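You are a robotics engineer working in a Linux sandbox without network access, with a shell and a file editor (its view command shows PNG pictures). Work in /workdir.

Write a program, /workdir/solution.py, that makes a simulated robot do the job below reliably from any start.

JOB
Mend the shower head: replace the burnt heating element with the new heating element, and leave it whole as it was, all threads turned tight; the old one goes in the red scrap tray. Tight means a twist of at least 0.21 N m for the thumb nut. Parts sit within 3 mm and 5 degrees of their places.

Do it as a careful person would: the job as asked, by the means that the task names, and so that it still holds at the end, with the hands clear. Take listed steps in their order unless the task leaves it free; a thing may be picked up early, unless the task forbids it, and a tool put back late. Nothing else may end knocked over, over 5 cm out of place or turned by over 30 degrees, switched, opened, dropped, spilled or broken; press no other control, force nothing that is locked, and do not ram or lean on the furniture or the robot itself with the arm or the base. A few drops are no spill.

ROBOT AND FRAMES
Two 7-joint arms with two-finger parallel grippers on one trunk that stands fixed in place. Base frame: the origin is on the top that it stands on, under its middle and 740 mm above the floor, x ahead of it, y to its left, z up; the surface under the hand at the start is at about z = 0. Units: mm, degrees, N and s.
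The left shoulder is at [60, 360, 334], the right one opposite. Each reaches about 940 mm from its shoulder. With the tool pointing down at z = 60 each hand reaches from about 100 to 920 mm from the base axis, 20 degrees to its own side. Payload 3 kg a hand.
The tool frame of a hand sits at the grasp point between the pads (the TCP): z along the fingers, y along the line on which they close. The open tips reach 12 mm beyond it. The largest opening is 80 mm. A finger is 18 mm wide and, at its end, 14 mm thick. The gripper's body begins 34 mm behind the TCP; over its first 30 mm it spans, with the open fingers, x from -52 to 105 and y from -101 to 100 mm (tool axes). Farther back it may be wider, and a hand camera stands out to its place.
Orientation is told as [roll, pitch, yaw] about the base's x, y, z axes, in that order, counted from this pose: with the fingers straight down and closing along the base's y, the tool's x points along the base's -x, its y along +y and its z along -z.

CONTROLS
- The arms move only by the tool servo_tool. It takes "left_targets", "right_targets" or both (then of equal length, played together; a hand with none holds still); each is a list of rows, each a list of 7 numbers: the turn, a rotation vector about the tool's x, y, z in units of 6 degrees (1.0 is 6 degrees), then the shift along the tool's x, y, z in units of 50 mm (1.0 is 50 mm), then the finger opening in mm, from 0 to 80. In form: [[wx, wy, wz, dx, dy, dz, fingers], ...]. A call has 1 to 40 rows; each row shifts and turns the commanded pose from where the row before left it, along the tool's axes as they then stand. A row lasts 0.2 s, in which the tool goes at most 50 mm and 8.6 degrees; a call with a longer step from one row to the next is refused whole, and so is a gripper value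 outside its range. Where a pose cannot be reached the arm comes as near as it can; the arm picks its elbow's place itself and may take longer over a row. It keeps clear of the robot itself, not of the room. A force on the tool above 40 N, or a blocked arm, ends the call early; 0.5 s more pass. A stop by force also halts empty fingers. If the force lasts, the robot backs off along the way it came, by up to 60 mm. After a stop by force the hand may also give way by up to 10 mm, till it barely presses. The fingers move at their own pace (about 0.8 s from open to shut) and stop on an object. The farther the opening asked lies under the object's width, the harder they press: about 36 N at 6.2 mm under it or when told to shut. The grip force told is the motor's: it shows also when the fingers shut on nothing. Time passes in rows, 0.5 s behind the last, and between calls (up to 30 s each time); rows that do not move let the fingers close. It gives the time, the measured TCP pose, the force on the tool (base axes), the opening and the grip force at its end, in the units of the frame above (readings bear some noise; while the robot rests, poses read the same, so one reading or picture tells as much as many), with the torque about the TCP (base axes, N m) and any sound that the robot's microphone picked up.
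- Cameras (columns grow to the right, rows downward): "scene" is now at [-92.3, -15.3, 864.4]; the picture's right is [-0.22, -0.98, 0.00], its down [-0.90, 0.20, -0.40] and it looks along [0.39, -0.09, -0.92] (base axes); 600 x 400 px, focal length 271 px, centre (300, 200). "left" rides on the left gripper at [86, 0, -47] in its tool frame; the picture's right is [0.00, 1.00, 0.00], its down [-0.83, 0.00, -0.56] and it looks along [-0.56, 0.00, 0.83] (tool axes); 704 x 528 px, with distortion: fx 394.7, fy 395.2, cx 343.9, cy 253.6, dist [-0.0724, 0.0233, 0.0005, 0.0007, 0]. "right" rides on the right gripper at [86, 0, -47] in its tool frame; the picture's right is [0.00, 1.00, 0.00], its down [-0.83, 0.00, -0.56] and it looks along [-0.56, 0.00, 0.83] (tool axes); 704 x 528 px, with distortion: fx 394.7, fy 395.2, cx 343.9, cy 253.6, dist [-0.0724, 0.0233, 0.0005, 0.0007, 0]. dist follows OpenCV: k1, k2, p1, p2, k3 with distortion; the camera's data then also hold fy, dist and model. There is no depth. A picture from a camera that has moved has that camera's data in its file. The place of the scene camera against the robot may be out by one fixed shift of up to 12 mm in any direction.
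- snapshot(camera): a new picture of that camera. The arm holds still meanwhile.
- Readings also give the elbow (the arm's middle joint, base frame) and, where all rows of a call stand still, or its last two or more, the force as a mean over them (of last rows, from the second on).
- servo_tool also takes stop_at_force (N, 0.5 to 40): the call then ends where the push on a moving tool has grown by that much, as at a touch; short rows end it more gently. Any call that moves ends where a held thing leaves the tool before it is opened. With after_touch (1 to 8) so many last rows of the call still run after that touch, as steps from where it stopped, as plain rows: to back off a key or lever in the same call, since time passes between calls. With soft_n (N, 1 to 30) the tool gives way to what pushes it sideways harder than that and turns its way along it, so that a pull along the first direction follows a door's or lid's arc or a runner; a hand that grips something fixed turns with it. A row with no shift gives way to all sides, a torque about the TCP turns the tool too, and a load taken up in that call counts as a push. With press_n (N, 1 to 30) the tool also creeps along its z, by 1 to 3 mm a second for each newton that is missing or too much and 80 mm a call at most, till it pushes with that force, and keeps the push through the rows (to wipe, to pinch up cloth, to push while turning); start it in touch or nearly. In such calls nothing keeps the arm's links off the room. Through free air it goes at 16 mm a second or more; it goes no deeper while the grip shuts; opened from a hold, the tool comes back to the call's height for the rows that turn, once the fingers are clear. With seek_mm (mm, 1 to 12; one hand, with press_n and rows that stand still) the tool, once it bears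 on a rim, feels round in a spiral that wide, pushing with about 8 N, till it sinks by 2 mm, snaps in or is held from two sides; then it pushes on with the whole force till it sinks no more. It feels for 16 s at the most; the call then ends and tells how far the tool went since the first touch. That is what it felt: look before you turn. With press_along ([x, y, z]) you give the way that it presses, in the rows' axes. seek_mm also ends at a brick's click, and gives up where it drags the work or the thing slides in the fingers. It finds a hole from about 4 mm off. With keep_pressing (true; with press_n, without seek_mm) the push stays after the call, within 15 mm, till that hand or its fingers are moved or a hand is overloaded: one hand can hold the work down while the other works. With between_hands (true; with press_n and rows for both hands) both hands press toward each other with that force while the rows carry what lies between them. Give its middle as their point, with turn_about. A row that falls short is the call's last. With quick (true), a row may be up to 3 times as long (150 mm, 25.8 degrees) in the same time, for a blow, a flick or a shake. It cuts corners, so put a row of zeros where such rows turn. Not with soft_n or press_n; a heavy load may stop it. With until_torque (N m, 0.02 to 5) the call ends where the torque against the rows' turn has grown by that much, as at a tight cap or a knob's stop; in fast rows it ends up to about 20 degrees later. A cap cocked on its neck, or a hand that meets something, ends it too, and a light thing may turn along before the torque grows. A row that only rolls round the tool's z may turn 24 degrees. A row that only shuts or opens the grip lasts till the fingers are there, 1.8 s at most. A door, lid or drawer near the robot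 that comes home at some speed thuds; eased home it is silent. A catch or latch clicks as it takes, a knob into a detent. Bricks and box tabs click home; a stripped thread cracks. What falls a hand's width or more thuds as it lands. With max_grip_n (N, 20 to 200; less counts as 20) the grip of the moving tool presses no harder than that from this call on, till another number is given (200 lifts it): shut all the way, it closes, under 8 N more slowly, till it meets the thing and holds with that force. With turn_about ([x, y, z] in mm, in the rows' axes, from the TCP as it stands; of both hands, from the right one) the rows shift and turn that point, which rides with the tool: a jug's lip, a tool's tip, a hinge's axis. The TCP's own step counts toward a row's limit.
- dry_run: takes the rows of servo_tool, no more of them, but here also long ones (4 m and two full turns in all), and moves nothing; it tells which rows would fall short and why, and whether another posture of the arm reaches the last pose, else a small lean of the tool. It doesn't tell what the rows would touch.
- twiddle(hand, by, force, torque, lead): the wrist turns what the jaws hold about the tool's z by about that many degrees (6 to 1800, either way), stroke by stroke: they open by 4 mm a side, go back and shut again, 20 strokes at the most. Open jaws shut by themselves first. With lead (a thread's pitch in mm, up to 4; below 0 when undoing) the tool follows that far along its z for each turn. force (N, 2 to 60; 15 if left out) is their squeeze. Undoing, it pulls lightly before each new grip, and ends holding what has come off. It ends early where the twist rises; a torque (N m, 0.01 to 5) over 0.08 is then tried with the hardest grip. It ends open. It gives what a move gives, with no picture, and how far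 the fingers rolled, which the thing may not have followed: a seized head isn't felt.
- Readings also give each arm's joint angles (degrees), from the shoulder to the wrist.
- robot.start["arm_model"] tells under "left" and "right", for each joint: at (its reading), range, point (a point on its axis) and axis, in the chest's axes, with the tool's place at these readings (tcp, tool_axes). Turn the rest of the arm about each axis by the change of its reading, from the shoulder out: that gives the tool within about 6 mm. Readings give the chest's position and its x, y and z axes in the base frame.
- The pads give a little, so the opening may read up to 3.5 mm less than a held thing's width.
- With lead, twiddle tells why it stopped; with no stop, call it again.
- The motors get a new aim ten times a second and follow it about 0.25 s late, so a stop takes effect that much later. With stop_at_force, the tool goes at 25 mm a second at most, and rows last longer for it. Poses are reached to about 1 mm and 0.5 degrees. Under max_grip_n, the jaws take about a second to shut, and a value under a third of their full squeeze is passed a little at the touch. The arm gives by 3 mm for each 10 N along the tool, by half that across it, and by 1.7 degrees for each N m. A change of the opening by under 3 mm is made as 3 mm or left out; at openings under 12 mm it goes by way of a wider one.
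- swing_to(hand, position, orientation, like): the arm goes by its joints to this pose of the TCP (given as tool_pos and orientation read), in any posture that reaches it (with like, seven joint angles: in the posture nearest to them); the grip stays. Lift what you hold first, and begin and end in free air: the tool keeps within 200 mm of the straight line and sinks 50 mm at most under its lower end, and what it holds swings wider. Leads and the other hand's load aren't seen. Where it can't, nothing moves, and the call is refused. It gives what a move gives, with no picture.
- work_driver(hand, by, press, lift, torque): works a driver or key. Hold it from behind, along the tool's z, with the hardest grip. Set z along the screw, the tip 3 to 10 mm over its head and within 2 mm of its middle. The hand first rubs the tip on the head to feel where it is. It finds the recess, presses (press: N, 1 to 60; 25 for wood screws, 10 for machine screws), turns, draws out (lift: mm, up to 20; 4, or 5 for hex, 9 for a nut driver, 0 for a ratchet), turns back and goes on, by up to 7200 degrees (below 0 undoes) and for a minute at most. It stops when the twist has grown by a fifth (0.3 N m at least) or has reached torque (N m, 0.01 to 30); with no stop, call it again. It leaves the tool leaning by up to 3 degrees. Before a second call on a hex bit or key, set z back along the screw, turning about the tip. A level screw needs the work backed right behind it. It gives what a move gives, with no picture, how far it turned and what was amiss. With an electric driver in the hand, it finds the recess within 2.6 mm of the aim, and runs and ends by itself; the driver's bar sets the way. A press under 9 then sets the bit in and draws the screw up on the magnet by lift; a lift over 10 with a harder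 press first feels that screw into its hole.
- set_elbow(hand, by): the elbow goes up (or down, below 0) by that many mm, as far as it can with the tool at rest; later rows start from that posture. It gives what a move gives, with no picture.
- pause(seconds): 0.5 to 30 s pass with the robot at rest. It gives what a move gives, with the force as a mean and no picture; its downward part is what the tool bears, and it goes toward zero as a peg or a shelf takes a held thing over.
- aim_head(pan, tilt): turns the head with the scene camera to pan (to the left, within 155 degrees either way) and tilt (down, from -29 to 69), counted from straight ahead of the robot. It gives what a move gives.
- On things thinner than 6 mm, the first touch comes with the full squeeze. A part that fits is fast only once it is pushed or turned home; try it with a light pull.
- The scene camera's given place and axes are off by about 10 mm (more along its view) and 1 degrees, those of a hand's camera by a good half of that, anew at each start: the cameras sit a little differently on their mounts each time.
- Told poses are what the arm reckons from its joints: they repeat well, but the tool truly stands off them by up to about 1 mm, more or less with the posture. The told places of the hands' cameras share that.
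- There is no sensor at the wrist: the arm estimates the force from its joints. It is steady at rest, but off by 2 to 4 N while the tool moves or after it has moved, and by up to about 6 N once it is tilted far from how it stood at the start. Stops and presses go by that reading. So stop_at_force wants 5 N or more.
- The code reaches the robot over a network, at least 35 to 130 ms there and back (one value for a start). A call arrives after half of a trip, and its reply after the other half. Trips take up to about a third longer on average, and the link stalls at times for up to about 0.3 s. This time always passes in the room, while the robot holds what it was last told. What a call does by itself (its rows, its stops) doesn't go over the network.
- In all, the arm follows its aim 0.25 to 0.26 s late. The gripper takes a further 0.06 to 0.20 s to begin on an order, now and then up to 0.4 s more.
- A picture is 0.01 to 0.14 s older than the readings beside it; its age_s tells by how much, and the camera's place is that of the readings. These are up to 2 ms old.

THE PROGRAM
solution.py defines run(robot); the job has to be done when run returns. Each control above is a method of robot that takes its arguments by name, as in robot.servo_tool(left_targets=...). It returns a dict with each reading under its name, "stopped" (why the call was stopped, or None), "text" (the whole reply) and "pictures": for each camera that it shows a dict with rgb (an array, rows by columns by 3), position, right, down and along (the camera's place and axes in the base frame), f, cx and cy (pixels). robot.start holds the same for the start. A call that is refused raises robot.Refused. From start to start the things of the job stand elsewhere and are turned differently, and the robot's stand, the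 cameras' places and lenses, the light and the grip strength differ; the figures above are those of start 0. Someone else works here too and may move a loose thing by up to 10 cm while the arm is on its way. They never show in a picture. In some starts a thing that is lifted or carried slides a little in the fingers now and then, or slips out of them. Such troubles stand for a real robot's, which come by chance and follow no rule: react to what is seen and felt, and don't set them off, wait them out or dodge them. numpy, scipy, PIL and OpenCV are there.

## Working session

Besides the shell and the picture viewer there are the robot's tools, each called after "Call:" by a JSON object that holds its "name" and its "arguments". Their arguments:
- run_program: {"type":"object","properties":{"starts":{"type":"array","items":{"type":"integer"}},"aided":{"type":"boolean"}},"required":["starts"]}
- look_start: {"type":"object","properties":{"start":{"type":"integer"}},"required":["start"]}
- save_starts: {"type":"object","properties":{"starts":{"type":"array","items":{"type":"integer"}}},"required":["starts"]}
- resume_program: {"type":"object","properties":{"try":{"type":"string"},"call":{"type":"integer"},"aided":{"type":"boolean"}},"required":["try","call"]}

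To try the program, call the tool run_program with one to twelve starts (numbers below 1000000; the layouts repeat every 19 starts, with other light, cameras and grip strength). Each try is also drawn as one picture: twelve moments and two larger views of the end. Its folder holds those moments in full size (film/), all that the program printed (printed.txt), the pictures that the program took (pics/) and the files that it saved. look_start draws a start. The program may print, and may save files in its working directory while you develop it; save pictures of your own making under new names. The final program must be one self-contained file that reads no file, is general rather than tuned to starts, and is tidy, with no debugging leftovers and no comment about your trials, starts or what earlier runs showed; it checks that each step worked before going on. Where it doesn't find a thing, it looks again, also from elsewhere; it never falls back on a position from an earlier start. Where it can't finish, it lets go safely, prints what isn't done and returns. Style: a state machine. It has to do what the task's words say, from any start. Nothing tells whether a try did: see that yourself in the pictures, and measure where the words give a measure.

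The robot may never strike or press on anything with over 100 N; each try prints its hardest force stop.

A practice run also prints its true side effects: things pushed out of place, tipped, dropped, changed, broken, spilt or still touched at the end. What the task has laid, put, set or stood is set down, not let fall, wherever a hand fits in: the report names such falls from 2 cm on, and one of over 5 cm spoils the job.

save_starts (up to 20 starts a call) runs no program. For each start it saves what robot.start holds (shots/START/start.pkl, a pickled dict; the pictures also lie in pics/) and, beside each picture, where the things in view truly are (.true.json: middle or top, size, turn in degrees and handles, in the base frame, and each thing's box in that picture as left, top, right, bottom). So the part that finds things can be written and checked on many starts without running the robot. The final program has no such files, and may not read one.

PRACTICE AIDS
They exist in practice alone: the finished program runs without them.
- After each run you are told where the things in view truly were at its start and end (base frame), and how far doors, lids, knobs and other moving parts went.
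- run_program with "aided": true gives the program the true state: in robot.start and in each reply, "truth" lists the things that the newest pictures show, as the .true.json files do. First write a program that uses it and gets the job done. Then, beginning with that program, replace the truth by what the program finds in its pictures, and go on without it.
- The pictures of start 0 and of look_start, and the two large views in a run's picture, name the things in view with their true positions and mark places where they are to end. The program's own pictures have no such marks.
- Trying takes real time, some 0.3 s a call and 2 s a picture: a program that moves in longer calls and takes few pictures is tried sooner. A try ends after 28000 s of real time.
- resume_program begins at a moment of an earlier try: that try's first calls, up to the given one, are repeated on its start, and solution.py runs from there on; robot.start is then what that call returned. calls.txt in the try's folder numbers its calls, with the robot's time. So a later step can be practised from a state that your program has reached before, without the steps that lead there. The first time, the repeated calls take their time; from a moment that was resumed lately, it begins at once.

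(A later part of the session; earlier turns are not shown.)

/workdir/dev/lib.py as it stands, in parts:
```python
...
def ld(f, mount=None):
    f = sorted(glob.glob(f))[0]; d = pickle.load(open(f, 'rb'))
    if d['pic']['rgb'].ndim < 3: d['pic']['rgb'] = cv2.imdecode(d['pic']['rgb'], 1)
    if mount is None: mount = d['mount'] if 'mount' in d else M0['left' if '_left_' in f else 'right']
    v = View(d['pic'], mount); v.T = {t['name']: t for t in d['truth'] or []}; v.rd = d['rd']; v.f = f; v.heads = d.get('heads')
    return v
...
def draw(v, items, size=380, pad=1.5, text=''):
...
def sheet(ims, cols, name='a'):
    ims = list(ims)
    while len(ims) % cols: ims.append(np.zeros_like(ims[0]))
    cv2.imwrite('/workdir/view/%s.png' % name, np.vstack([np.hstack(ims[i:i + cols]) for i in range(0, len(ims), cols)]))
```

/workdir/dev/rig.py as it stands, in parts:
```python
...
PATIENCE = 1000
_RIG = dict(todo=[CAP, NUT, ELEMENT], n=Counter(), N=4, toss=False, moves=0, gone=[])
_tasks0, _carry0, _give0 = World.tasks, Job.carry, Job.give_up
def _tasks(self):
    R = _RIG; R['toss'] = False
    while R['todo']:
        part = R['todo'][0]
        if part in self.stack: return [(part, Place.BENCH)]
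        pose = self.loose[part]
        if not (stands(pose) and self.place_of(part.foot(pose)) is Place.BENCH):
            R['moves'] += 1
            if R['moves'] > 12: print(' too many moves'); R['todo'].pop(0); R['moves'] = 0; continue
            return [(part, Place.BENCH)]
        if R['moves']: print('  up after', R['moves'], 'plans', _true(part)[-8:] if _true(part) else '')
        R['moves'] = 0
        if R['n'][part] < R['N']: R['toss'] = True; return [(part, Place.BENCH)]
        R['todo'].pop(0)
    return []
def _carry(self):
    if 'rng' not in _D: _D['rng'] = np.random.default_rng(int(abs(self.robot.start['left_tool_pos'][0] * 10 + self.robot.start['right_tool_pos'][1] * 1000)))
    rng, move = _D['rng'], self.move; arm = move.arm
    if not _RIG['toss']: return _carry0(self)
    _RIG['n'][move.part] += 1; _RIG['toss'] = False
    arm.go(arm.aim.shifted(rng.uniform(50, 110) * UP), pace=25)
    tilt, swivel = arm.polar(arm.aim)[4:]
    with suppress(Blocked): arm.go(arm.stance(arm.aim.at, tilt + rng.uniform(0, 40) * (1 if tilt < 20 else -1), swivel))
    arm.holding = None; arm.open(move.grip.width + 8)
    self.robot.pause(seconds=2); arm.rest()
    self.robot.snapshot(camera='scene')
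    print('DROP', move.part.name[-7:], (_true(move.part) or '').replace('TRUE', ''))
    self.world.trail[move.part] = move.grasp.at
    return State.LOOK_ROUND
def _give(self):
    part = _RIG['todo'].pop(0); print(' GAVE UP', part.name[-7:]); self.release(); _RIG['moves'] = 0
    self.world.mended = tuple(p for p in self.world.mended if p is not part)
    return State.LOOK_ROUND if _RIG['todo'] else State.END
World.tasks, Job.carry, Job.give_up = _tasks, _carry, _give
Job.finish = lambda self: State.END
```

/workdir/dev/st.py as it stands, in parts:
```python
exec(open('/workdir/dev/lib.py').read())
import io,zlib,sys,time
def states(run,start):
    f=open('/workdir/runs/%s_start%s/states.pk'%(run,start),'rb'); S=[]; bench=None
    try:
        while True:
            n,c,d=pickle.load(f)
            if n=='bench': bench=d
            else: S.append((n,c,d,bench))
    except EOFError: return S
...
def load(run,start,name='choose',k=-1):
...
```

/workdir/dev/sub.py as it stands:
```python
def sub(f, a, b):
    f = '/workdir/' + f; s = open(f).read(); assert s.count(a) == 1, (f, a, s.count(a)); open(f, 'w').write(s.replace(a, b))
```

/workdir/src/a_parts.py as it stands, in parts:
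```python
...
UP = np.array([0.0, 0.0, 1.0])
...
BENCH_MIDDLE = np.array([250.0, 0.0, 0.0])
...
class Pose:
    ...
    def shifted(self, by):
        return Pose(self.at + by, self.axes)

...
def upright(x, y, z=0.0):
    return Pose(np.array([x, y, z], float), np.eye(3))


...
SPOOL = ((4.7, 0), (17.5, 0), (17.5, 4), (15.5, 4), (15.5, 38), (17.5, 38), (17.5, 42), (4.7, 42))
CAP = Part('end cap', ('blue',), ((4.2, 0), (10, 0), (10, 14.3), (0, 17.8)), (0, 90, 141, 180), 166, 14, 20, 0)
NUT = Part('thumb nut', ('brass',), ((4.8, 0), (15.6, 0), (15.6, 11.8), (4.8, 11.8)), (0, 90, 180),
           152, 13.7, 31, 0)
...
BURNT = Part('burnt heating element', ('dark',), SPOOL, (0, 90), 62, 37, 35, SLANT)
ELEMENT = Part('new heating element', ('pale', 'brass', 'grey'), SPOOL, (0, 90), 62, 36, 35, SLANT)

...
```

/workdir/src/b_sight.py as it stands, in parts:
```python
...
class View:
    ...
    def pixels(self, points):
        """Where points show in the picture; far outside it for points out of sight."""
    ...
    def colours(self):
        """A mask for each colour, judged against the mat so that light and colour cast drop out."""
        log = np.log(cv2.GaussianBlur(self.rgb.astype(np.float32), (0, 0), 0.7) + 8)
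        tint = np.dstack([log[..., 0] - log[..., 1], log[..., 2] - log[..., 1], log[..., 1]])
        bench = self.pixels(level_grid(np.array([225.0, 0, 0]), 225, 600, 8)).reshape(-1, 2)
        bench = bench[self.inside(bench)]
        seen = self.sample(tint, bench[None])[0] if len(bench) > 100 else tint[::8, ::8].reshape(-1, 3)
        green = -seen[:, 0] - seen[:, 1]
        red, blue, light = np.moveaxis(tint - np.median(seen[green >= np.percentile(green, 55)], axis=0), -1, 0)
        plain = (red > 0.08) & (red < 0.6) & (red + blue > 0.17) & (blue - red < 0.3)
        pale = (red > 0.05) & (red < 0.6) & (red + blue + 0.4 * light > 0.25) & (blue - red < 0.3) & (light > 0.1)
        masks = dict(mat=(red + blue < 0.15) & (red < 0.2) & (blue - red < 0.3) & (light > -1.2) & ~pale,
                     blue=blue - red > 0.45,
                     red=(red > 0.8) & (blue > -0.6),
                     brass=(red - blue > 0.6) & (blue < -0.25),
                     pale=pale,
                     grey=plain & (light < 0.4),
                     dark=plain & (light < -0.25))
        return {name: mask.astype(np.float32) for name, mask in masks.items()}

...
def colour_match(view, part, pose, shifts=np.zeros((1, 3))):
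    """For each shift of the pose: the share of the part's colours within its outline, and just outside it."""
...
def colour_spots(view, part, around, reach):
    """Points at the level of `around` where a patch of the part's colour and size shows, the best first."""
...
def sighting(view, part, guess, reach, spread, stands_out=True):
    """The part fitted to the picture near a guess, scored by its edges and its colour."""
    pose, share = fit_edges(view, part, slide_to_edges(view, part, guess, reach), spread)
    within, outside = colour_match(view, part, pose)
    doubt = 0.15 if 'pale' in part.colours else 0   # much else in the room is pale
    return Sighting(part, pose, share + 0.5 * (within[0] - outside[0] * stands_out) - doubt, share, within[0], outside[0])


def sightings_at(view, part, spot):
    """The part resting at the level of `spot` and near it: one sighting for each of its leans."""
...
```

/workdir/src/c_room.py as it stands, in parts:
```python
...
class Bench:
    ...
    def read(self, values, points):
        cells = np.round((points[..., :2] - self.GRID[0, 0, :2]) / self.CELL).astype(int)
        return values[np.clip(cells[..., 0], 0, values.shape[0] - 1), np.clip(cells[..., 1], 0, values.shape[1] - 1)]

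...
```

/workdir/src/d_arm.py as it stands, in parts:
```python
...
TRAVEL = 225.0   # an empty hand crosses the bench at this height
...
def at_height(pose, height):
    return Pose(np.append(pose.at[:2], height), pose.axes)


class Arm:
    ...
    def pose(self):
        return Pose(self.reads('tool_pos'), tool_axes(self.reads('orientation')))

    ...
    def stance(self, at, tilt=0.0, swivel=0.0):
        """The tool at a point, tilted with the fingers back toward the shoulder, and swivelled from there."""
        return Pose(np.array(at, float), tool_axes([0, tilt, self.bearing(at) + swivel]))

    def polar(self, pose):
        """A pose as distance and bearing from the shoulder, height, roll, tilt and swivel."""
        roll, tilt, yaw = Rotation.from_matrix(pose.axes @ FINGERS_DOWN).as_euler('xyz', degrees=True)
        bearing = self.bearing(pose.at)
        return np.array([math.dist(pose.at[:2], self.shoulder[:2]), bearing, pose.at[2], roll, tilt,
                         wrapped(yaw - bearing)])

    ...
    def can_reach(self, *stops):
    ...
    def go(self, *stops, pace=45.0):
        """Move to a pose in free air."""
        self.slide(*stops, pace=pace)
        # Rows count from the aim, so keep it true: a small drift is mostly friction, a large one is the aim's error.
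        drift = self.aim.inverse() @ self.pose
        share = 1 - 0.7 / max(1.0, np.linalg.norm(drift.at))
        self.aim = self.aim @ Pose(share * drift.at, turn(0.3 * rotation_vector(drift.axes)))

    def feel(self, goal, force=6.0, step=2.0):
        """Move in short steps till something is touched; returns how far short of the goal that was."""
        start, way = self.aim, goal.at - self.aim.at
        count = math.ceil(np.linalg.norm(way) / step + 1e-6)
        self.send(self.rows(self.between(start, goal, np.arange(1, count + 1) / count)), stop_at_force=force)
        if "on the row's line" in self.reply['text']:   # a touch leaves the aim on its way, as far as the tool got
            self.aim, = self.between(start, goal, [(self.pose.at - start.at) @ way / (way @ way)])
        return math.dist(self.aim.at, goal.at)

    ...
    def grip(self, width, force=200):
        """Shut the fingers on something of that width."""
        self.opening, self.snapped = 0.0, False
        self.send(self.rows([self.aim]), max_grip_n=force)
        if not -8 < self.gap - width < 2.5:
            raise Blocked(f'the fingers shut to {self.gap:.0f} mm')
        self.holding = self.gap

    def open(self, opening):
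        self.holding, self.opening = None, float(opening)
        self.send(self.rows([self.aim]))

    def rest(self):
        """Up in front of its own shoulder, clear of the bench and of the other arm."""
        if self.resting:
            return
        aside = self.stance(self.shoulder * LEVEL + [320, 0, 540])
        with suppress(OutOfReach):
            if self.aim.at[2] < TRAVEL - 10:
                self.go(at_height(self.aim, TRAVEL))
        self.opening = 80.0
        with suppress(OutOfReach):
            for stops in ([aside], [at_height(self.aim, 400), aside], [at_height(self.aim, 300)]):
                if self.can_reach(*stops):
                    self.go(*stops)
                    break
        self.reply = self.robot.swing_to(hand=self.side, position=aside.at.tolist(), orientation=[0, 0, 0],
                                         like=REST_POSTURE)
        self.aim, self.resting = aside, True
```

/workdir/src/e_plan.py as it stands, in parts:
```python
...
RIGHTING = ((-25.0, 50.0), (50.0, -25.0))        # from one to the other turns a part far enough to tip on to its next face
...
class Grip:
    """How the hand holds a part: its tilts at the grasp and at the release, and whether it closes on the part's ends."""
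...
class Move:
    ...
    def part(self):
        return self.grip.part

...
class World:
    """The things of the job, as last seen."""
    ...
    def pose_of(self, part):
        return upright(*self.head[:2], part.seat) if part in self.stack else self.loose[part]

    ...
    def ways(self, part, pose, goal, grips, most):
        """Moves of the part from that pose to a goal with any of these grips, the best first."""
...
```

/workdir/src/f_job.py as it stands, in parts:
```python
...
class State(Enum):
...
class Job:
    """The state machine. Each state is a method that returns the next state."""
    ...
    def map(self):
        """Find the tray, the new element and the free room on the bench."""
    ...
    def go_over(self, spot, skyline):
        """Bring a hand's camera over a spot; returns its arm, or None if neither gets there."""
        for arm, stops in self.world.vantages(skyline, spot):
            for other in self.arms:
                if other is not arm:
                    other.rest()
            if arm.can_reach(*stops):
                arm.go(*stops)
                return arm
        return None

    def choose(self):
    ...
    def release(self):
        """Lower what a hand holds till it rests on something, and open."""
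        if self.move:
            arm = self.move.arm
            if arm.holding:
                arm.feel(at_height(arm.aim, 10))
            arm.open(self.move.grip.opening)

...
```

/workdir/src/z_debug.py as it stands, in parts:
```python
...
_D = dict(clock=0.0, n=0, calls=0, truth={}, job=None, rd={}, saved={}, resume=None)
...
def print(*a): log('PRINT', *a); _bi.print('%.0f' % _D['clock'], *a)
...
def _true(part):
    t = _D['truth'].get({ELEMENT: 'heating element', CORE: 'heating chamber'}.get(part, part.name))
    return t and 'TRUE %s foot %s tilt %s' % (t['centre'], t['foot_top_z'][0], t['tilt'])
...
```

Call:
{"name": "run_program", "arguments": {"starts": [8,14], "aided": true}}

```text
start 8: the program ran to its end; ended at 13329 s after 10159 calls; force stops 1, the hardest at 40 N; side effects: none; picture: runs/055_start8/film.png
truly, at the start (base frame, mm): heating element middle [428.0, 202.0, 21.0], turned 119.0 degrees; spray head middle [270.0, -60.0, 120.0], turned -90.0 degrees; thumb nut middle [270.0, -60.0, 158.0], turned -90.0 degrees; end cap middle [270.0, -60.0, 175.0], turned -90.0 degrees; scrap top [320.0, -360.0, 4.0], turned -90.0 degrees; washer tin middle [640.0, 400.0, 159.0], turned -90.0 degrees; shower leaflet middle [573.0, -92.0, 133.0], turned -91.0 degrees
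truly, at the end (base frame, mm): heating element middle [210.0, 199.0, 16.0], turned -178.0 degrees; spray head middle [270.0, -61.0, 120.0], turned -91.0 degrees; thumb nut middle [106.0, -110.0, 6.0], turned -34.0 degrees; end cap middle [209.0, -118.0, 10.0], turned 165.0 degrees; scrap top [320.0, -360.0, 4.0], turned -90.0 degrees
12056 a pose is out of reach
12069 a pose is out of reach
12082 a pose is out of reach
12094 a pose is out of reach
12107 a pose is out of reach
12120 a pose is out of reach
12133 a pose is out of reach
12145 a pose is out of reach
12158 a pose is out of reach
12171 a pose is out of reach
12184 a pose is out of reach
12196 a pose is out of reach
12209 a pose is out of reach
12222 a pose is out of reach
12235 a pose is out of reach
12248 a pose is out of reach
12260 a pose is out of reach
12274 a pose is out of reach
12341 new heating element: it is not where it was
12410 new heating element: it is not where it was
12424 a pose is out of reach
12437 a pose is out of reach
12450 a pose is out of reach
12463 a pose is out of reach
12476 a pose is out of reach
12489 a pose is out of reach
12502 a pose is out of reach
12515 a pose is out of reach
12528 a pose is out of reach
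12540 a pose is out of reach
12553 a pose is out of reach
12566 a pose is out of reach
12579 a pose is out of reach
12592 a pose is out of reach
12605 a pose is out of reach
12618 a pose is out of reach
12631 a pose is out of reach
12644 a pose is out of reach
12656 a pose is out of reach
12669 a pose is out of reach
12682 a pose is out of reach
12696 a pose is out of reach
12709 a pose is out of reach
12722 a pose is out of reach
12735 a pose is out of reach
12748 a pose is out of reach
12761 a pose is out of reach
12774 a pose is out of reach
12787 a pose is out of reach
12800 a pose is out of reach
12812 a pose is out of reach
12825 a pose is out of reach
12838 a pose is out of reach
12851 a pose is out of reach
12864 a pose is out of reach
12878 a pose is out of reach
12890 a pose is out of reach
12904 a pose is out of reach
12916 a pose is out of reach
12929 a pose is out of reach
12942 a pose is out of reach
12954 a pose is out of reach
12967 a pose is out of reach
12980 a pose is out of reach
12993 a pose is out of reach
13006 a pose is out of reach
13019 a pose is out of reach
13032 a pose is out of reach
13045 a pose is out of reach
13058 a pose is out of reach
13071 a pose is out of reach
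13084 a pose is out of reach
13096 a pose is out of reach
13109 a pose is out of reach
13122 a pose is out of reach
13135 a pose is out of reach
13148 a pose is out of reach
13160 a pose is out of reach
13173 a pose is out of reach
13186 a pose is out of reach
13199 a pose is out of reach
13212 a pose is out of reach
13225 a pose is out of reach
13238 a pose is out of reach
13329  too many moves

start 14: the program ran to its end; ended at 1733 s after 1218 calls; force stops 0; side effects: none; picture: runs/055_start14/film.png
truly, at the start (base frame, mm): heating element middle [144.0, -50.0, 21.0], turned 17.0 degrees; spray head middle [270.0, -10.0, 120.0], turned -90.0 degrees; thumb nut middle [270.0, -10.0, 158.0], turned -90.0 degrees; end cap middle [270.0, -10.0, 175.0], turned -90.0 degrees; scrap top [320.0, -310.0, 4.0], turned -90.0 degrees; putty tin middle [640.0, -530.0, 146.0], turned -90.0 degrees; shower leaflet middle [598.0, -4.0, 133.0], turned -93.0 degrees; washer tin middle [640.0, 450.0, 159.0], turned -90.0 degrees
truly, at the end (base frame, mm): spray head middle [270.0, -10.0, 120.0], turned -90.0 degrees; thumb nut middle [263.0, 157.0, 6.0], turned 93.0 degrees; scrap top [320.0, -310.0, 4.0], turned -90.0 degrees
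128 DROP end cap  [226.0, 32.0, 9.0] foot 0.0 tilt 0
186 no hand can get at the end cap
186  GAVE UP end cap
360 DROP umb nut  [254.0, 157.0, 6.0] foot 0.0 tilt 0
402 DROP umb nut  [266.0, 158.0, 6.0] foot 0.0 tilt 0
444 DROP umb nut  [262.0, 161.0, 6.0] foot 0.0 tilt 0
485 DROP umb nut  [263.0, 157.0, 6.0] foot 0.0 tilt 0
540 DROP element  [69.0, -4.0, 21.0] foot 0.0 tilt 180
627 new heating element: the fingers met something on the way down
720 new heating element: it is not where it was
811 new heating element: it is not where it was
902 new heating element: it is not where it was
999 new heating element: the fingers met something on the way down
1090 new heating element: it is not where it was
1181 new heating element: it is not where it was
1275 new heating element: it is not where it was
1368 new heating element: it is not where it was
1461 new heating element: it is not where it was
1553 new heating element: it is not where it was
1647 new heating element: it is not where it was
1733  too many moves
```

```bash
cd /workdir; grep -v "a pose is out" runs/055_start8/printed.txt | head -30; t=$(grep -m1 "a pose is out" runs/055_start8/printed.txt | cut -d' ' -f1); dev/lg 055 8 $((t-14)) $((t+1)) 250
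```

```text
125 DROP end cap  [209.0, -118.0, 10.0] foot -5.0 tilt 141
136 no hand can get at the end cap
136  GAVE UP end cap
307 DROP umb nut  [151.0, -180.0, 6.0] foot 0.0 tilt 0
346 DROP umb nut  [152.0, -177.0, 6.0] foot 0.0 tilt 0
382 thumb nut: stopped in row 5 (left hand): the force on the tool passed its limit at 40 N (the readings are from after the stop); the commanded pose is now the measured one
437 DROP umb nut  [106.0, -110.0, 6.0] foot 0.0 tilt 180
483 DROP element  [359.0, 223.0, 16.0] foot -7.0 tilt 90
531   up after 1 plans 0 tilt 0
560 DROP element  [210.0, 199.0, 16.0] foot -7.0 tilt 90
581 new heating element: it is not where it was
662 new heating element: it is not where it was
1452 new heating element: it is not where it was
2609 new heating element: it is not where it was
5041 new heating element: it is not where it was
5643 new heating element: it is not where it was
6530 new heating element: it is not where it was
8356 new heating element: it is not where it was
10461 new heating element: it is not where it was
10529 new heating element: it is not where it was
12341 new heating element: it is not where it was
12410 new heating element: it is not where it was
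13329  too many moves
 582.4 #333 r 5 p [210.7,198.3,224.6] o [-0.2,-25.1,92.3] F [0.5,-0.7,1.8] Tz -0.17 gap 52.0 
 587.3 #335 r 21 p [380.5,-359.9,540.5] o [0.0,-0.2,-0.2] F [1.2,0.9,0.2] Tz -0.1 gap 80.0 
 588.1 #336 swing r [379.7,-359.7,540.3] [-1.9,-40.6,1.2,125.0,0.8,95.5,-0.7] 
 588.1 #337 CHOOSE 
 588.1 #337 SEARCH 
 593.7 #340 r 22 p [211.2,198.8,249.3] o [0.1,30.1,74.9] F [0.5,0.1,-0.2] Tz -0.18 gap 80.0 
 593.7 #341 best ting element [211.1 197.9 17.5] lean 90 0.85(0.61 0.79 0.00) | [214.6 193.6 21. ] lean 0 0.60(0.43 0.88 0.24) TRUE [210.0,199.0,16.0] foot -7.0 tilt 90
 595.2 #343 r 2 p [209.8,198.4,250.5] o [0.1,30.0,74.9] F [3.0,-1.8,-0.4] Tz -0.35 gap 80.0 right hand out of reach,approached as far as the arm can: row 2 (row 2: the arm would meet the other arm; short by 3.0 mm and 0.0 degrees)
 595.2 #343 PRINT a pose is out of reach
 595.2 #343 BACK_OFF 
 595.2 #343 LOOK_ROUND 
```

```bash
cd /workdir; dev/lg 055 8 360 384 200 | grep -v swing| cut -d' ' -f2- | tail -14;  dev/lg 055 8 565 582 200 | grep -E "best|move" | cut -d' ' -f2-; grep -A4 "APPROACH new" runs/055_start8/log.txt | grep "best" | cut -c1-130 | sed -n '4,9p'; grep -E "snap my.*approach_new" runs/055_start8/log.txt | sed -n '4,6p'
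```

```text
363.0 #203 best thumb nut [ 152.7 -177. 5.9] lean 0 0.96(0.47 0.99 0.00) | [ 153.4 -167.4 15.6] lean 90 0.70(0.31 0.84 0.05) TRUE [152.0,-177.0,6.0] foot 0.0 tilt 0
363.0 #203 GRASP thumb nut
367.3 #204 l 17 {'saf': 10} p [152.0,-176.4,23.5] o [-0.2,0.1,-85.4] F [-1.2,-1.2,0.7] Tz -0.07 gap 48.0 
369.1 #205 l 6 {'saf': 10} p [152.5,-176.7,13.5] o [-0.2,0.1,-85.4] F [-1.9,-1.6,0.1] Tz -0.02 gap 48.0 
370.3 #206 l 1 {'max_grip_n': 200} p [152.5,-176.7,13.5] o [-0.2,0.1,-85.4] F [-1.9,-1.9,0.4] Tz -0.01 gap 29.2 
371.9 #207 l 5 p [151.9,-175.9,76.5] o [-0.2,0.1,-85.4] F [-0.8,-1.1,0.4] Tz 0.09 gap 29.2 
375.9 #208 l 7 p [151.9,-176.5,77.4] o [0.1,34.4,-85.1] F [0.9,0.4,-0.2] Tz 0.01 gap 29.2 
376.9 #209 l 1 p [152.0,-176.4,77.2] o [0.1,34.4,-85.1] F [1.1,0.4,0.4] Tz 0.03 gap 39.3 
380.3 #211 l 6 p [151.7,-176.4,78.2] o [0.1,34.4,-85.1] F [0.2,0.1,0.4] Tz 0.0 gap 39.3 left hand out of reach,approached as far as the arm can: row 1 (row 1: the arm would meet the other arm; short 
382.0 #213 l 23 p [230.3,-136.7,133.6] o [-0.7,28.7,-76.8] F [0.4,-7.0,-0.2] Tz -0.26 gap 80.0 stopped in row 5 (left hand): the force on the tool passed its limit at 40 N (the readings are from afte
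382.0 #213 PRINT thumb nut: stopped in row 5 (left hand): the force on the tool passed its limit at 40 N (the readings are from after the stop); 
382.0 #213 BACK_OFF thumb nut
383.2 #214 l 1 p [229.3,-136.1,132.1] o [-0.6,29.2,-76.4] F [-0.4,-3.4,-0.1] Tz -0.05 gap 47.8 
383.2 #214 LOOK_ROUND thumb nut
565.5 #320 best ting element [211.3 198.7 17.5] lean 90 0.91(0.66 0.81 0.00) | [212.1 202.9 21. ] lean 0 0.65(0.44 0.84 0.13) TRUE [210.0,199.0,16.0] foot -7.0 tilt 90
567.7 #324 best ting element [210.8 198.3 17.5] lean 90 0.96(0.74 0.74 0.00) | [212.1 202.9 21. ] lean 0 0.65(0.44 0.84 0.13) TRUE [210.0,199.0,16.0] foot -7.0 tilt 90
567.7 #324 best ting element [210.8 198.3 17.5] lean 90 0.96(0.74 0.74 0.00) | [212.1 202.9 21. ] lean 0 0.65(0.44 0.84 0.13) TRUE [210.0,199.0,16.0] foot -7.0 tilt 90
573.0 #330 move element BENCH right [210.8 198.3 22.5] [-25. 17.5] -> [150. 120. 26.1] [ 50. -45.] cost 631 cpu 0.9
580.6 #332 best ting element [210.6 198.1 17.5] lean 90 0.62(0.53 0.48 0.00) | [209.8 218.7 17.5] lean 90 0.38(0.27 0.58 0.05) TRUE [210.0,199.0,16.0] foot -7.0 tilt 90
 538.8 #302    best ting element [209.2 238.4  21. ] lean 0 0.88(0.57 0.91 0.00) | [209.4 244.3  17.5] lean 90 0.64(0.35 0.89 0.00
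 580.6 #332    best ting element [210.6 198.1  17.5] lean 90 0.62(0.53 0.48 0.00) | [209.8 218.7  17.5] lean 90 0.38(0.27 0.58 0.0
 662.0 #393    best ting element [211.2 198.1  17.5] lean 90 0.60(0.51 0.49 0.00) | [205.6 225.8  17.5] lean 90 0.30(0.21 0.59 0.1
1452.0 #1004    best ting element [210.7 197.8  17.5] lean 90 0.59(0.48 0.52 0.00) | [209.9 218.5  17.5] lean 90 0.35(0.25 0.56 0.
2609.4 #1895    best ting element [210.8 197.8  17.5] lean 90 0.61(0.51 0.51 0.00) | [210.  227.8  17.5] lean 90 0.34(0.25 0.55 0.
5041.1 #3766    best ting element [210.6 197.8  17.5] lean 90 0.61(0.51 0.50 0.00) | [209.8 218.5  17.5] lean 90 0.36(0.25 0.57 0.
 538.8 #302     snap my049_right_approach_new-heating-element
 580.6 #332     snap my055_right_approach_new-heating-element
 662.0 #393     snap my068_right_approach_new-heating-element
```

```bash
cd /workdir; cat > /tmp/a.py <<'E'
exec(open('/workdir/dev/st.py').read())
ims=[]
for f in ('055_start8/my055*','055_start8/my049*'):
    v=ld('/workdir/runs/'+f); t=v.T['heating element']; a=np.array([*t['centre'][:2],0.])
    s=max(sightings_at(v,ELEMENT,a),key=lambda s:s.score); print(s.score,s.share,s.within,{c:round(float(colour_match(v,replace(ELEMENT,colours=(c,)),s.pose)[0][0]),2) for c in v.colours})
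    ims.append(draw(v,[(ELEMENT,s.pose)],size=280,pad=1.7)); rgb=v.rgb
    v.rgb=(np.dstack([v.colours['brass'],v.colours['pale'],v.colours['grey']])*255).astype(np.uint8); ims.append(draw(v,[(ELEMENT,s.pose)],size=280,pad=1.7)); v.rgb=rgb
    c=v.pixels(s.pose(ELEMENT.middle)).astype(int); print(rgb[c[1]-12:c[1]+12,c[0]-12:c[0]+12].reshape(-1,3).mean(0), rgb[c[1]-8:c[1]+8,c[0]+110:c[0]+120].reshape(-1,3).mean(0))
sheet(ims,4)
E
python /tmp/a.py
```

```text
0.3706181675336937 0.2796208530805687 0.4924113 {'mat': 0.4, 'blue': 0.0, 'red': 0.0, 'brass': 0.4, 'pale': 0.08, 'grey': 0.02, 'dark': 0.0}
[177.55 145.01 106.47] [130.47 144.51 118.89]
0.8737406510770606 0.569377990430622 0.9087253 {'mat': 0.0, 'blue': 0.0, 'red': 0.0, 'brass': 0.35, 'pale': 0.54, 'grey': 0.06, 'dark': 0.0}
[185.34 164.4  125.62] [124.95 137.67 114.58]
```

View /workdir/view/a.png

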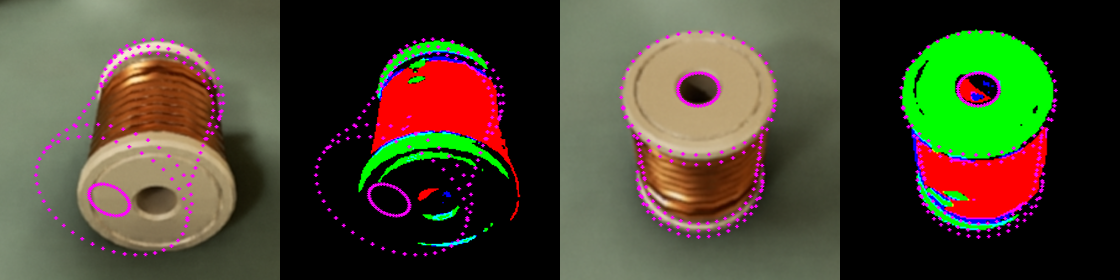

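```bash
cd /workdir; python - <<'E'
exec(open('/workdir/dev/sub.py').read())
sub('src/b_sight.py', "                     pale=pale,\n", "                     beige=(red > 0.11) & (red - blue > 0.12) & (light > -0.5),\n                     pale=pale,\n")
E
cat > dev/t6.py <<'E'
exec(open('/workdir/dev/lib.py').read())
F={'now':('pale','brass','grey'),'beige':('pale','brass','grey','beige')}
name='heating element'
fs=sorted(glob.glob('/workdir/runs/04[3-9]_*/my*approach_new*')+glob.glob('/workdir/runs/05[01]_*/my*approach_new*')[:6]+glob.glob('/workdir/runs/055_*/my0[0-6]*approach_new*'))
V=[v for v in map(ld,fs) if name in v.T and v.rgb.shape[1]==704]
for lying in (0,1):
  for k,co in F.items():
    P=replace(ELEMENT,colours=co); R=[]
    for v in V:
        t=v.T[name]
        if (45<t['tilt']<135)!=lying: continue
        s=max(sightings_at(v,P,np.array([*t['centre'][:2],0.])),key=lambda s:s.score)
        R.append((s.score,math.dist(s.pose(P.middle)[:2],t['centre'][:2]),s.outside))
    R=np.array(R); print(lying,k,len(R),np.percentile(R[:,0],[0,10,50,100]),np.percentile(R[:,1],[50,90,100]),np.sort(R[:,2])[-3:])
V=[ld(f) for f in sorted(glob.glob('/workdir/runs/0[45]*/my*scene_map*'))]
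for k,co in F.items():
    P=replace(ELEMENT,colours=co); R=[]
    for v in V:
        t=v.T.get('heating element')
        if not t: continue
        S=[sighting(v,P,upright(*spot[:2]),12,(3,3,0,0,0,0)) for spot in colour_spots(v,P,BENCH_MIDDLE+P.middle,600)[:8]]
        R.append((max([s.score for s in S if math.dist(s.pose.at[:2],t['centre'][:2])<40],default=0),max([s.score for s in S if math.dist(s.pose.at[:2],t['centre'][:2])>=40],default=0)))
    R=np.array(R); print('scene',k,len(R),np.percentile(R[:,0],[0,10,50,100]),np.percentile(R[:,1],[50,90,100]))
E
timeout 500 python dev/t6.py
```

```text
0 now 31 [0.84 0.9  1.   1.1 ] [0.84 1.64 2.27] [0.   0.01 0.1 ]
0 beige 31 [0.9  0.92 1.05 1.1 ] [0.84 1.64 2.27] [0.   0.01 0.12]
1 now 8 [0.33 0.36 0.79 0.87] [ 1.55  8.52 18.9 ] [0.   0.01 0.06]
1 beige 8 [0.8  0.81 0.85 0.88] [1.52 2.23 3.01] [0. 0. 0.]
scene now 33 [0.6  0.98 1.05 1.14] [0.6  0.65 0.69]
scene beige 33 [0.76 0.97 1.01 1.16] [0.57 0.63 0.64]
```

```bash
cd /workdir; python - <<'E'
exec(open('/workdir/dev/sub.py').read())
sub('src/a_parts.py', "('pale', 'brass', 'grey'), SPOOL", "('beige', 'pale', 'grey', 'brass'), SPOOL")
sub('src/f_job.py', '''            if arm.can_reach(*stops):
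                arm.go(*stops)
                return arm
''', '''            if arm.can_reach(*stops):
                with suppress(OutOfReach):   # near enough will do
                    arm.go(*stops)
                return arm
''')
sub('src/d_arm.py', '''        with suppress(OutOfReach):
            if self.aim.at[2] < TRAVEL - 10:
                self.go(at_height(self.aim, TRAVEL))
        self.opening = 80.0
        with suppress(OutOfReach):
            for stops in ([aside], [at_height(self.aim, 400), aside], [at_height(self.aim, 300)]):
                if self.can_reach(*stops):
                    self.go(*stops)
                    break
''', '''        if self.aim.at[2] < TRAVEL - 10:
            above, swivel = at_height(self.aim, TRAVEL), self.polar(self.aim)[5]
            self.go_any([above], *([self.stance(above.at, tilt, swivel)] for tilt in (0, -25, 45)),
                        [at_height(self.aim, 150)])
        self.opening = 80.0
        self.go_any([aside], [at_height(self.aim, 400), aside], [at_height(self.aim, 300)])
''')
sub('src/d_arm.py', '''    def feel(self''', '''    def go_any(self, *ways):
        """Go through the first of these lists of stops that is in reach, if any is."""
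        stops = next((stops for stops in ways if self.can_reach(*stops)), None)
        if stops:
            with suppress(OutOfReach):   # near enough will do
                self.go(*stops)
        return stops is not None

    def feel(self''')
sub('src/f_job.py', '''            if arm.can_reach(*stops):
                with suppress(OutOfReach):   # near enough will do
                    arm.go(*stops)
                return arm
''', '''            if arm.go_any(stops):
                return arm
''')
s=open('/workdir/dev/rig.py').read()
a=s.index('def _carry(self)'); b=s.index('def _give')
s=s[:a]+'''_grips0, _moves0, _set0, _back0 = World.grips, World.moves, Job.set_down, Job.setback
def _rng():
    if 'rng' not in _D: _D['rng'] = np.random.default_rng(int(abs(_D['job'].robot.start['left_tool_pos'][0] * 10)))
    return _D['rng']
def _moves(self, part, goal):
    if not _RIG['toss']: return _moves0(self, part, goal)
    pose = upright(*self.pose_of(part).at)
    M = [m for m in self.ways(part, pose, goal, [Grip(part, *t) for t in RIGHTING], 12) if math.dist(m.release.at[:2], self.head[:2]) > 150]
    return sorted(M[:600], key=lambda m: _rng().random())
def _set(self):
    move = self.move; arm = move.arm
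    if not _RIG['toss']: return _set0(self)
    _RIG['n'][move.part] += 1; _RIG['toss'] = False
    arm.feel(move.release.shifted(_rng().uniform(5, 30) * UP), force=8, step=4); arm.open(move.grip.width + 10)
    self.robot.pause(seconds=2); arm.rest()
    self.robot.snapshot(camera='scene')
    print('DROP', move.part.name[-7:], (_true(move.part) or '').replace('TRUE', ''))
    self.world.trail[move.part] = move.release.at
    return State.LOOK_ROUND
def _back(self, what, then):
    then = _back0(self, what, then); _RIG['bad'] = _RIG.get('bad', 0) + 1
    if _RIG['bad'] > 6: _RIG['bad'] = 0; return State.GIVE_UP
    return then
'''+s[b:]
s=s.replace("World.tasks, Job.carry, Job.give_up = _tasks, _carry, _give","World.tasks, World.moves, Job.set_down, Job.give_up, Job.setback = _tasks, _moves, _set, _give, _back")
s=s.replace("todo=[CAP, NUT, ELEMENT]","todo=[CAP, NUT]").replace("R['moves'] > 12","R['moves'] > 8").replace("N=4","N=5")
open('/workdir/dev/rig.py','w').write(s)
E
./build.sh dev/rig.py
```

```text
1709 solution.py
```

Call:
{"name": "run_program", "arguments": {"starts": [8,14], "aided": true}}

```text
start 8: the program ran to its end; ended at 693 s after 384 calls; force stops 0; side effects: none; picture: runs/056_start8/film.png
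truly, at the start (base frame, mm): heating element middle [428.0, 202.0, 21.0], turned 119.0 degrees; spray head middle [270.0, -60.0, 120.0], turned -90.0 degrees; thumb nut middle [270.0, -60.0, 158.0], turned -90.0 degrees; end cap middle [270.0, -60.0, 175.0], turned -90.0 degrees; scrap top [320.0, -360.0, 4.0], turned -90.0 degrees; washer tin middle [640.0, 400.0, 159.0], turned -90.0 degrees; shower leaflet middle [573.0, -92.0, 133.0], turned -91.0 degrees
truly, at the end (base frame, mm): heating element middle [428.0, 202.0, 21.0], turned 119.0 degrees; spray head middle [270.0, -60.0, 120.0], turned -90.0 degrees; thumb nut middle [349.0, 161.0, 15.0], turned 168.0 degrees; end cap middle [270.0, -240.0, 9.0], turned -82.0 degrees; scrap top [320.0, -360.0, 4.0], turned -90.0 degrees
94 no hand can get at the end cap
94  GAVE UP end cap
284 DROP umb nut  [282.0, 133.0, 6.0] foot 0.0 tilt 180
334 DROP umb nut  [220.0, 214.0, 15.0] foot -6.0 tilt 90
692  too many moves

start 14: the program ran to its end; ended at 531 s after 277 calls; force stops 0; side effects: none; picture: runs/056_start14/film.png
truly, at the start (base frame, mm): heating element middle [144.0, -50.0, 21.0], turned 17.0 degrees; spray head middle [270.0, -10.0, 120.0], turned -90.0 degrees; thumb nut middle [270.0, -10.0, 158.0], turned -90.0 degrees; end cap middle [270.0, -10.0, 175.0], turned -90.0 degrees; scrap top [320.0, -310.0, 4.0], turned -90.0 degrees; putty tin middle [640.0, -530.0, 146.0], turned -90.0 degrees; shower leaflet middle [598.0, -4.0, 133.0], turned -93.0 degrees; washer tin middle [640.0, 450.0, 159.0], turned -90.0 degrees
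truly, at the end (base frame, mm): heating element middle [144.0, -50.0, 21.0], turned 17.0 degrees; spray head middle [270.0, -11.0, 120.0], turned -90.0 degrees; thumb nut middle [270.0, 161.0, 15.0], turned 54.0 degrees; scrap top [320.0, -310.0, 4.0], turned -90.0 degrees
98 no hand can get at the end cap
98  GAVE UP end cap
286 DROP umb nut  [455.0, 197.0, 15.0] foot -6.0 tilt 90
312 thumb nut: the fingers met something on the way down
346 thumb nut: the fingers met something on the way down
531  too many moves
```

```bash
cd /workdir; dev/lg 056 8 85 95 150 | cut -d' ' -f2- | tail -5;  dev/lg 056 8 334 480 190 | grep -E "move|best|PRINT|max_grip|saf': 6" | cut -d' ' -f2- | cut -c1-170; echo; dev/lg 056 14 286 350 190 | grep -E "move|best|PRINT|max_grip|saf" | cut -d' ' -f2-| cut -c1-170
```

```text
93.7 #59 PRINT GAVE UP end cap
93.7 #59 LOOK_ROUND 
93.7 #60 CHOOSE 
93.7 #61 move thumb nut BENCH left [270.7 -60.3 165.7] [0. 0.] -> [ 150. -180. 13.7] [0. 0.] cost 169 cpu 0.7
93.7 #61 APPROACH thumb nut
334.0 #181 PRINT DROP umb nut [220.0,214.0,15.0] foot -6.0 tilt 90
339.5 #186 best thumb nut [219.6 214.4 15.6] lean 90 0.81(0.41 0.80 0.00) | [218.8 216.6 5.9] lean 0 0.51(0.28 0.46 0.00) TRUE [220.0,214.0,15.0] foot -6.0 tilt 90
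341.4 #189 best thumb nut [220.9 214.3 15.6] lean 90 0.90(0.53 0.74 0.01) | [218.8 216.6 5.9] lean 0 0.51(0.28 0.46 0.00) TRUE [220.0,214.0,15.0] foot -6.0 tilt 90
351.6 #195 best thumb nut [220.9 214.3 15.6] lean 90 0.90(0.53 0.74 0.01) | [218.8 216.6 5.9] lean 0 0.51(0.28 0.46 0.00) TRUE [220.0,214.0,15.0] foot -6.0 tilt 90
360.0 #203 best thumb nut [220.9 214.3 15.6] lean 90 0.90(0.53 0.74 0.01) | [218.8 216.6 5.9] lean 0 0.51(0.28 0.46 0.00) TRUE [220.0,214.0,15.0] foot -6.0 tilt 90
368.9 #210 best thumb nut [220.9 214.3 15.6] lean 90 0.90(0.53 0.74 0.01) | [218.8 216.6 5.9] lean 0 0.51(0.28 0.46 0.00) TRUE [220.0,214.0,15.0] foot -6.0 tilt 90
378.2 #216 best thumb nut [220.9 214.3 15.6] lean 90 0.90(0.53 0.74 0.01) | [218.8 216.6 5.9] lean 0 0.51(0.28 0.46 0.00) TRUE [220.0,214.0,15.0] foot -6.0 tilt 90
380.6 #220 best thumb nut [220.9 214.3 15.6] lean 90 0.90(0.53 0.74 0.01) | [221.4 218.4 5.9] lean 0 0.51(0.24 0.53 0.00) TRUE [220.0,214.0,15.0] foot -6.0 tilt 90
389.9 #227 best thumb nut [220.9 214.3 15.6] lean 90 0.90(0.53 0.74 0.01) | [221.9 649. 15.6] lean 90 0.59(0.29 0.76 0.14) TRUE [220.0,214.0,15.0] foot -6.0 tilt 90
397.3 #233 best thumb nut [220.9 214.3 15.6] lean 90 0.90(0.53 0.74 0.01) | [221.9 649. 15.6] lean 90 0.59(0.29 0.76 0.14) TRUE [220.0,214.0,15.0] foot -6.0 tilt 90
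399.9 #236 best thumb nut [220.9 214.3 15.6] lean 90 0.90(0.53 0.74 0.01) | [221.9 649. 15.6] lean 90 0.59(0.29 0.76 0.14) TRUE [220.0,214.0,15.0] foot -6.0 tilt 90
407.4 #242 best thumb nut [220.9 214.3 15.6] lean 90 0.90(0.53 0.74 0.01) | [221.9 649. 15.6] lean 90 0.59(0.29 0.76 0.14) TRUE [220.0,214.0,15.0] foot -6.0 tilt 90
410.4 #245 best thumb nut [219.7 213.9 15.6] lean 90 1.19(0.80 0.77 0.01) | [221.9 649. 15.6] lean 90 0.59(0.29 0.76 0.14) TRUE [220.0,214.0,15.0] foot -6.0 tilt 90
410.4 #245 best thumb nut [219.7 213.9 15.6] lean 90 1.19(0.80 0.77 0.01) | [221.9 649. 15.6] lean 90 0.59(0.29 0.76 0.14) TRUE [220.0,214.0,15.0] foot -6.0 tilt 90
414.1 #249 move thumb nut BENCH right [219.7 213.9 20.6] [ 0. 44.1] -> [310. 120. 20.6] [ 0. 75.] cost 534 cpu 3.3
424.1 #251 best thumb nut [221.7 213. 15.6] lean 90 1.02(0.52 1.00 0.00) | [218.3 217.9 5.9] lean 0 0.64(0.18 0.91 0.00) TRUE [220.0,214.0,15.0] foot -6.0 tilt 90
431.3 #254 r 1 {'max_grip_n': 200} p [221.3,213.4,19.8] o [0.0,0.0,116.2] F [1.9,-0.7,1.7] Tz 0.25 gap 29.1 
440.6 #259 r 14 {'saf': 6.0} p [309.5,119.9,19.7] o [0.1,0.0,137.3] F [0.6,0.6,1.8] Tz 0.18 gap 29.1 
443.6 #262 best thumb nut [310. 120.5 15.6] lean 90 1.02(0.54 0.96 0.00) | [305.6 123. 5.9] lean 0 0.61(0.19 0.86 0.02) TRUE [308.0,121.0,15.0] foot -6.0 tilt 90
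451.5 #269 move thumb nut BENCH right [310. 120.5 20.6] [ 0. -108.] -> [190. 180. 20.6] [ 0. 30.] cost 521 cpu 4.5
461.9 #271 best thumb nut [309.1 121.5 15.6] lean 90 0.96(0.48 0.97 0.00) | [311.7 117.4 5.9] lean 0 0.61(0.18 0.85 0.00) TRUE [308.0,121.0,15.0] foot -6.0 tilt 90
469.6 #277 move thumb nut BENCH right [309.1 121.5 20.6] [ 0. -99.7] -> [190. 180. 20.6] [ 0. 30.] cost 517 cpu 4.7

289.6 #155 best thumb nut [456.5 196.9 15.6] lean 90 0.79(0.40 0.80 0.02) | [462.6 196.8 5.9] lean 0 0.43(0.18 0.51 0.01) TRUE [455.0,197.0,15.0] foot -6.0 tilt 90
291.7 #158 best thumb nut [456.3 196. 15.6] lean 90 0.99(0.57 0.86 0.02) | [460.6 195.8 5.9] lean 0 0.58(0.33 0.52 0.00) TRUE [455.0,197.0,15.0] foot -6.0 tilt 90
291.7 #158 best thumb nut [456.3 196. 15.6] lean 90 0.99(0.57 0.86 0.02) | [460.6 195.8 5.9] lean 0 0.58(0.33 0.52 0.00) TRUE [455.0,197.0,15.0] foot -6.0 tilt 90
295.6 #162 move thumb nut BENCH right [456.3 196. 20.6] [ 47. 131.5] -> [390. 260. 20.6] [ 47. 135.] cost 1034 cpu 1.6
305.0 #164 best thumb nut [453.3 195.4 15.6] lean 90 0.78(0.32 0.92 0.00) | [449.4 200.7 5.9] lean 0 0.33(0.18 0.41 0.10) TRUE [455.0,197.0,15.0] foot -6.0 tilt 90
309.5 #165 r 17 {'saf': 10} p [454.4,196.6,33.8] o [-0.6,47.3,-173.9] F [-0.6,1.1,-1.7] Tz 0.15 gap 47.9 the right forearm leant on something,up to 20 N
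311.5 #166 r 6 {'saf': 10} p [456.9,200.7,31.2] o [-1.0,47.7,-174.0] F [-0.7,0.2,0.8] Tz 0.07 gap 47.9 the right forearm leant on something,up to 45 N / hardest press of 
311.5 #166 PRINT thumb nut: the fingers met something on the way down
325.1 #177 best thumb nut [456.3 196.9 15.6] lean 90 0.86(0.44 0.84 0.01) | [464.5 197.1 5.9] lean 0 0.60(0.35 0.53 0.02) TRUE [455.0,197.0,15.0] foot -6.0 tilt 90
327.2 #180 best thumb nut [455.7 197.5 15.6] lean 90 1.00(0.59 0.85 0.02) | [464.5 197.1 5.9] lean 0 0.60(0.35 0.53 0.02) TRUE [455.0,197.0,15.0] foot -6.0 tilt 90
327.2 #180 best thumb nut [455.7 197.5 15.6] lean 90 1.00(0.59 0.85 0.02) | [464.5 197.1 5.9] lean 0 0.60(0.35 0.53 0.02) TRUE [455.0,197.0,15.0] foot -6.0 tilt 90
331.1 #184 move thumb nut BENCH right [455.7 197.5 20.6] [ 47. 138.9] -> [390. 260. 20.6] [ 47. 135.] cost 1039 cpu 1.7
340.6 #186 best thumb nut [452.3 195.5 15.6] lean 90 0.81(0.35 0.92 0.00) | [451.8 198.3 15.6] lean 90 0.73(0.36 0.78 0.02) TRUE [455.0,197.0,15.0] foot -6.0 tilt 90
345.0 #187 r 17 {'saf': 10} p [453.4,197.0,36.5] o [-0.5,47.4,-166.1] F [-2.3,-2.9,-0.1] Tz 0.16 gap 47.9 the right forearm leant on something,up to 22 N / hardest press 
346.5 #188 r 6 {'saf': 10} p [455.8,199.0,35.3] o [-0.8,47.7,-166.5] F [-0.5,-2.9,-1.1] Tz 0.27 gap 47.9 the right forearm leant on something,up to 48 N / hardest press o
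346.5 #188 PRINT thumb nut: the fingers met something on the way down
```

```bash
cd /workdir; grep -l "leant" runs/*/log.txt; grep -h "leant" runs/056_start14/log.txt | cut -c150-400 | head -3; dev/lg 056 8 444 452 190 | grep dry | cut -d' ' -f3- | cut -c1-170;  cat > /tmp/a.py <<'E'
exec(open('/workdir/dev/lib.py').read())
f=[f for f in sorted(glob.glob('/workdir/runs/056_start14/my*approach_thumb*'))]
for g in f[2:4]:
    v=ld(g); print(g[-40:],{k:x for k,x in v.rd.items() if k.startswith('right') and k[6:] in('tool_pos','orientation','elbow','joint angles')})
s=pickle.load(open('/workdir/shots/14/start.pkl','rb')); m=s['arm_model']['right']
for k in m: print(k,np.array(m[k]).round(2).tolist())
E
python /tmp/a.py; ls runs/056_start14/film | head -3
```

```text
runs/056_start14/log.txt
 on something, up to 20 N
n something, up to 45 N / hardest press of base, trunk or arm so far: 45 N / stopped in row 6 (right hand): the arm was blocked (forear
t on something, up to 22 N / hardest press of base, trunk or arm so far: 45 N
art14/my027_right_approach_thumb-nut.pkl {'right_tool_pos': [455.7, 197.1, 94.8], 'right_orientation': [0.4, 47.1, -166.3], 'right_joint angles': [43.1, 38.4, 16.3, 106.9, -98.8, 38.0, -54.9], 'right_elbow': [233.0, -167.0, 531.9]}
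tart14/my032_left_approach_thumb-nut.pkl {'right_tool_pos': [380.4, -360.9, 539.6], 'right_orientation': [0.1, 0.0, 0.2], 'right_joint angles': [0.7, -40.4, -0.6, 125.0, -0.2, 95.4, 0.0], 'right_elbow': [-82.0, -362.0, 627.9]}
at [-2.92, -20.96, -1.37, 126.62, -0.52, 74.4, -4.04]
range [[-164.0, 164.0], [-99.0, 99.0], [-164.0, 164.0], [6.0, 174.0], [-164.0, 164.0], [-33.0, 179.0], [-209.0, 119.0]]
point [[60.0, -360.0, 0.0], [60.0, -360.0, 0.0], [-52.9, -354.2, 295.1], [24.0, -360.1, 324.6], [414.9, -388.6, 300.4], [414.9, -388.6, 300.4], [502.6, -394.8, 193.3]]
axis [[0.0, 0.0, 1.0], [0.05, 1.0, 0.0], [-0.36, 0.02, 0.93], [0.07, 1.0, 0.01], [0.96, -0.07, -0.27], [0.07, 1.0, -0.0], [-0.0, -0.0, -1.0]]
00_0s.png
01_22s.png
02_61s.pngTraceback (most recent call last):
  File "/tmp/a.py", line 6, in <module>
    for k in m: print(k,np.array(m[k]).round(2).tolist())
                        ~~~~~~~~~~~~~~~~~~~~^^^
numpy._core._exceptions._UFuncOutputCastingError: Cannot cast ufunc 'multiply' output from dtype('float64') to dtype('bool') with casting rule 'same_kind'
```

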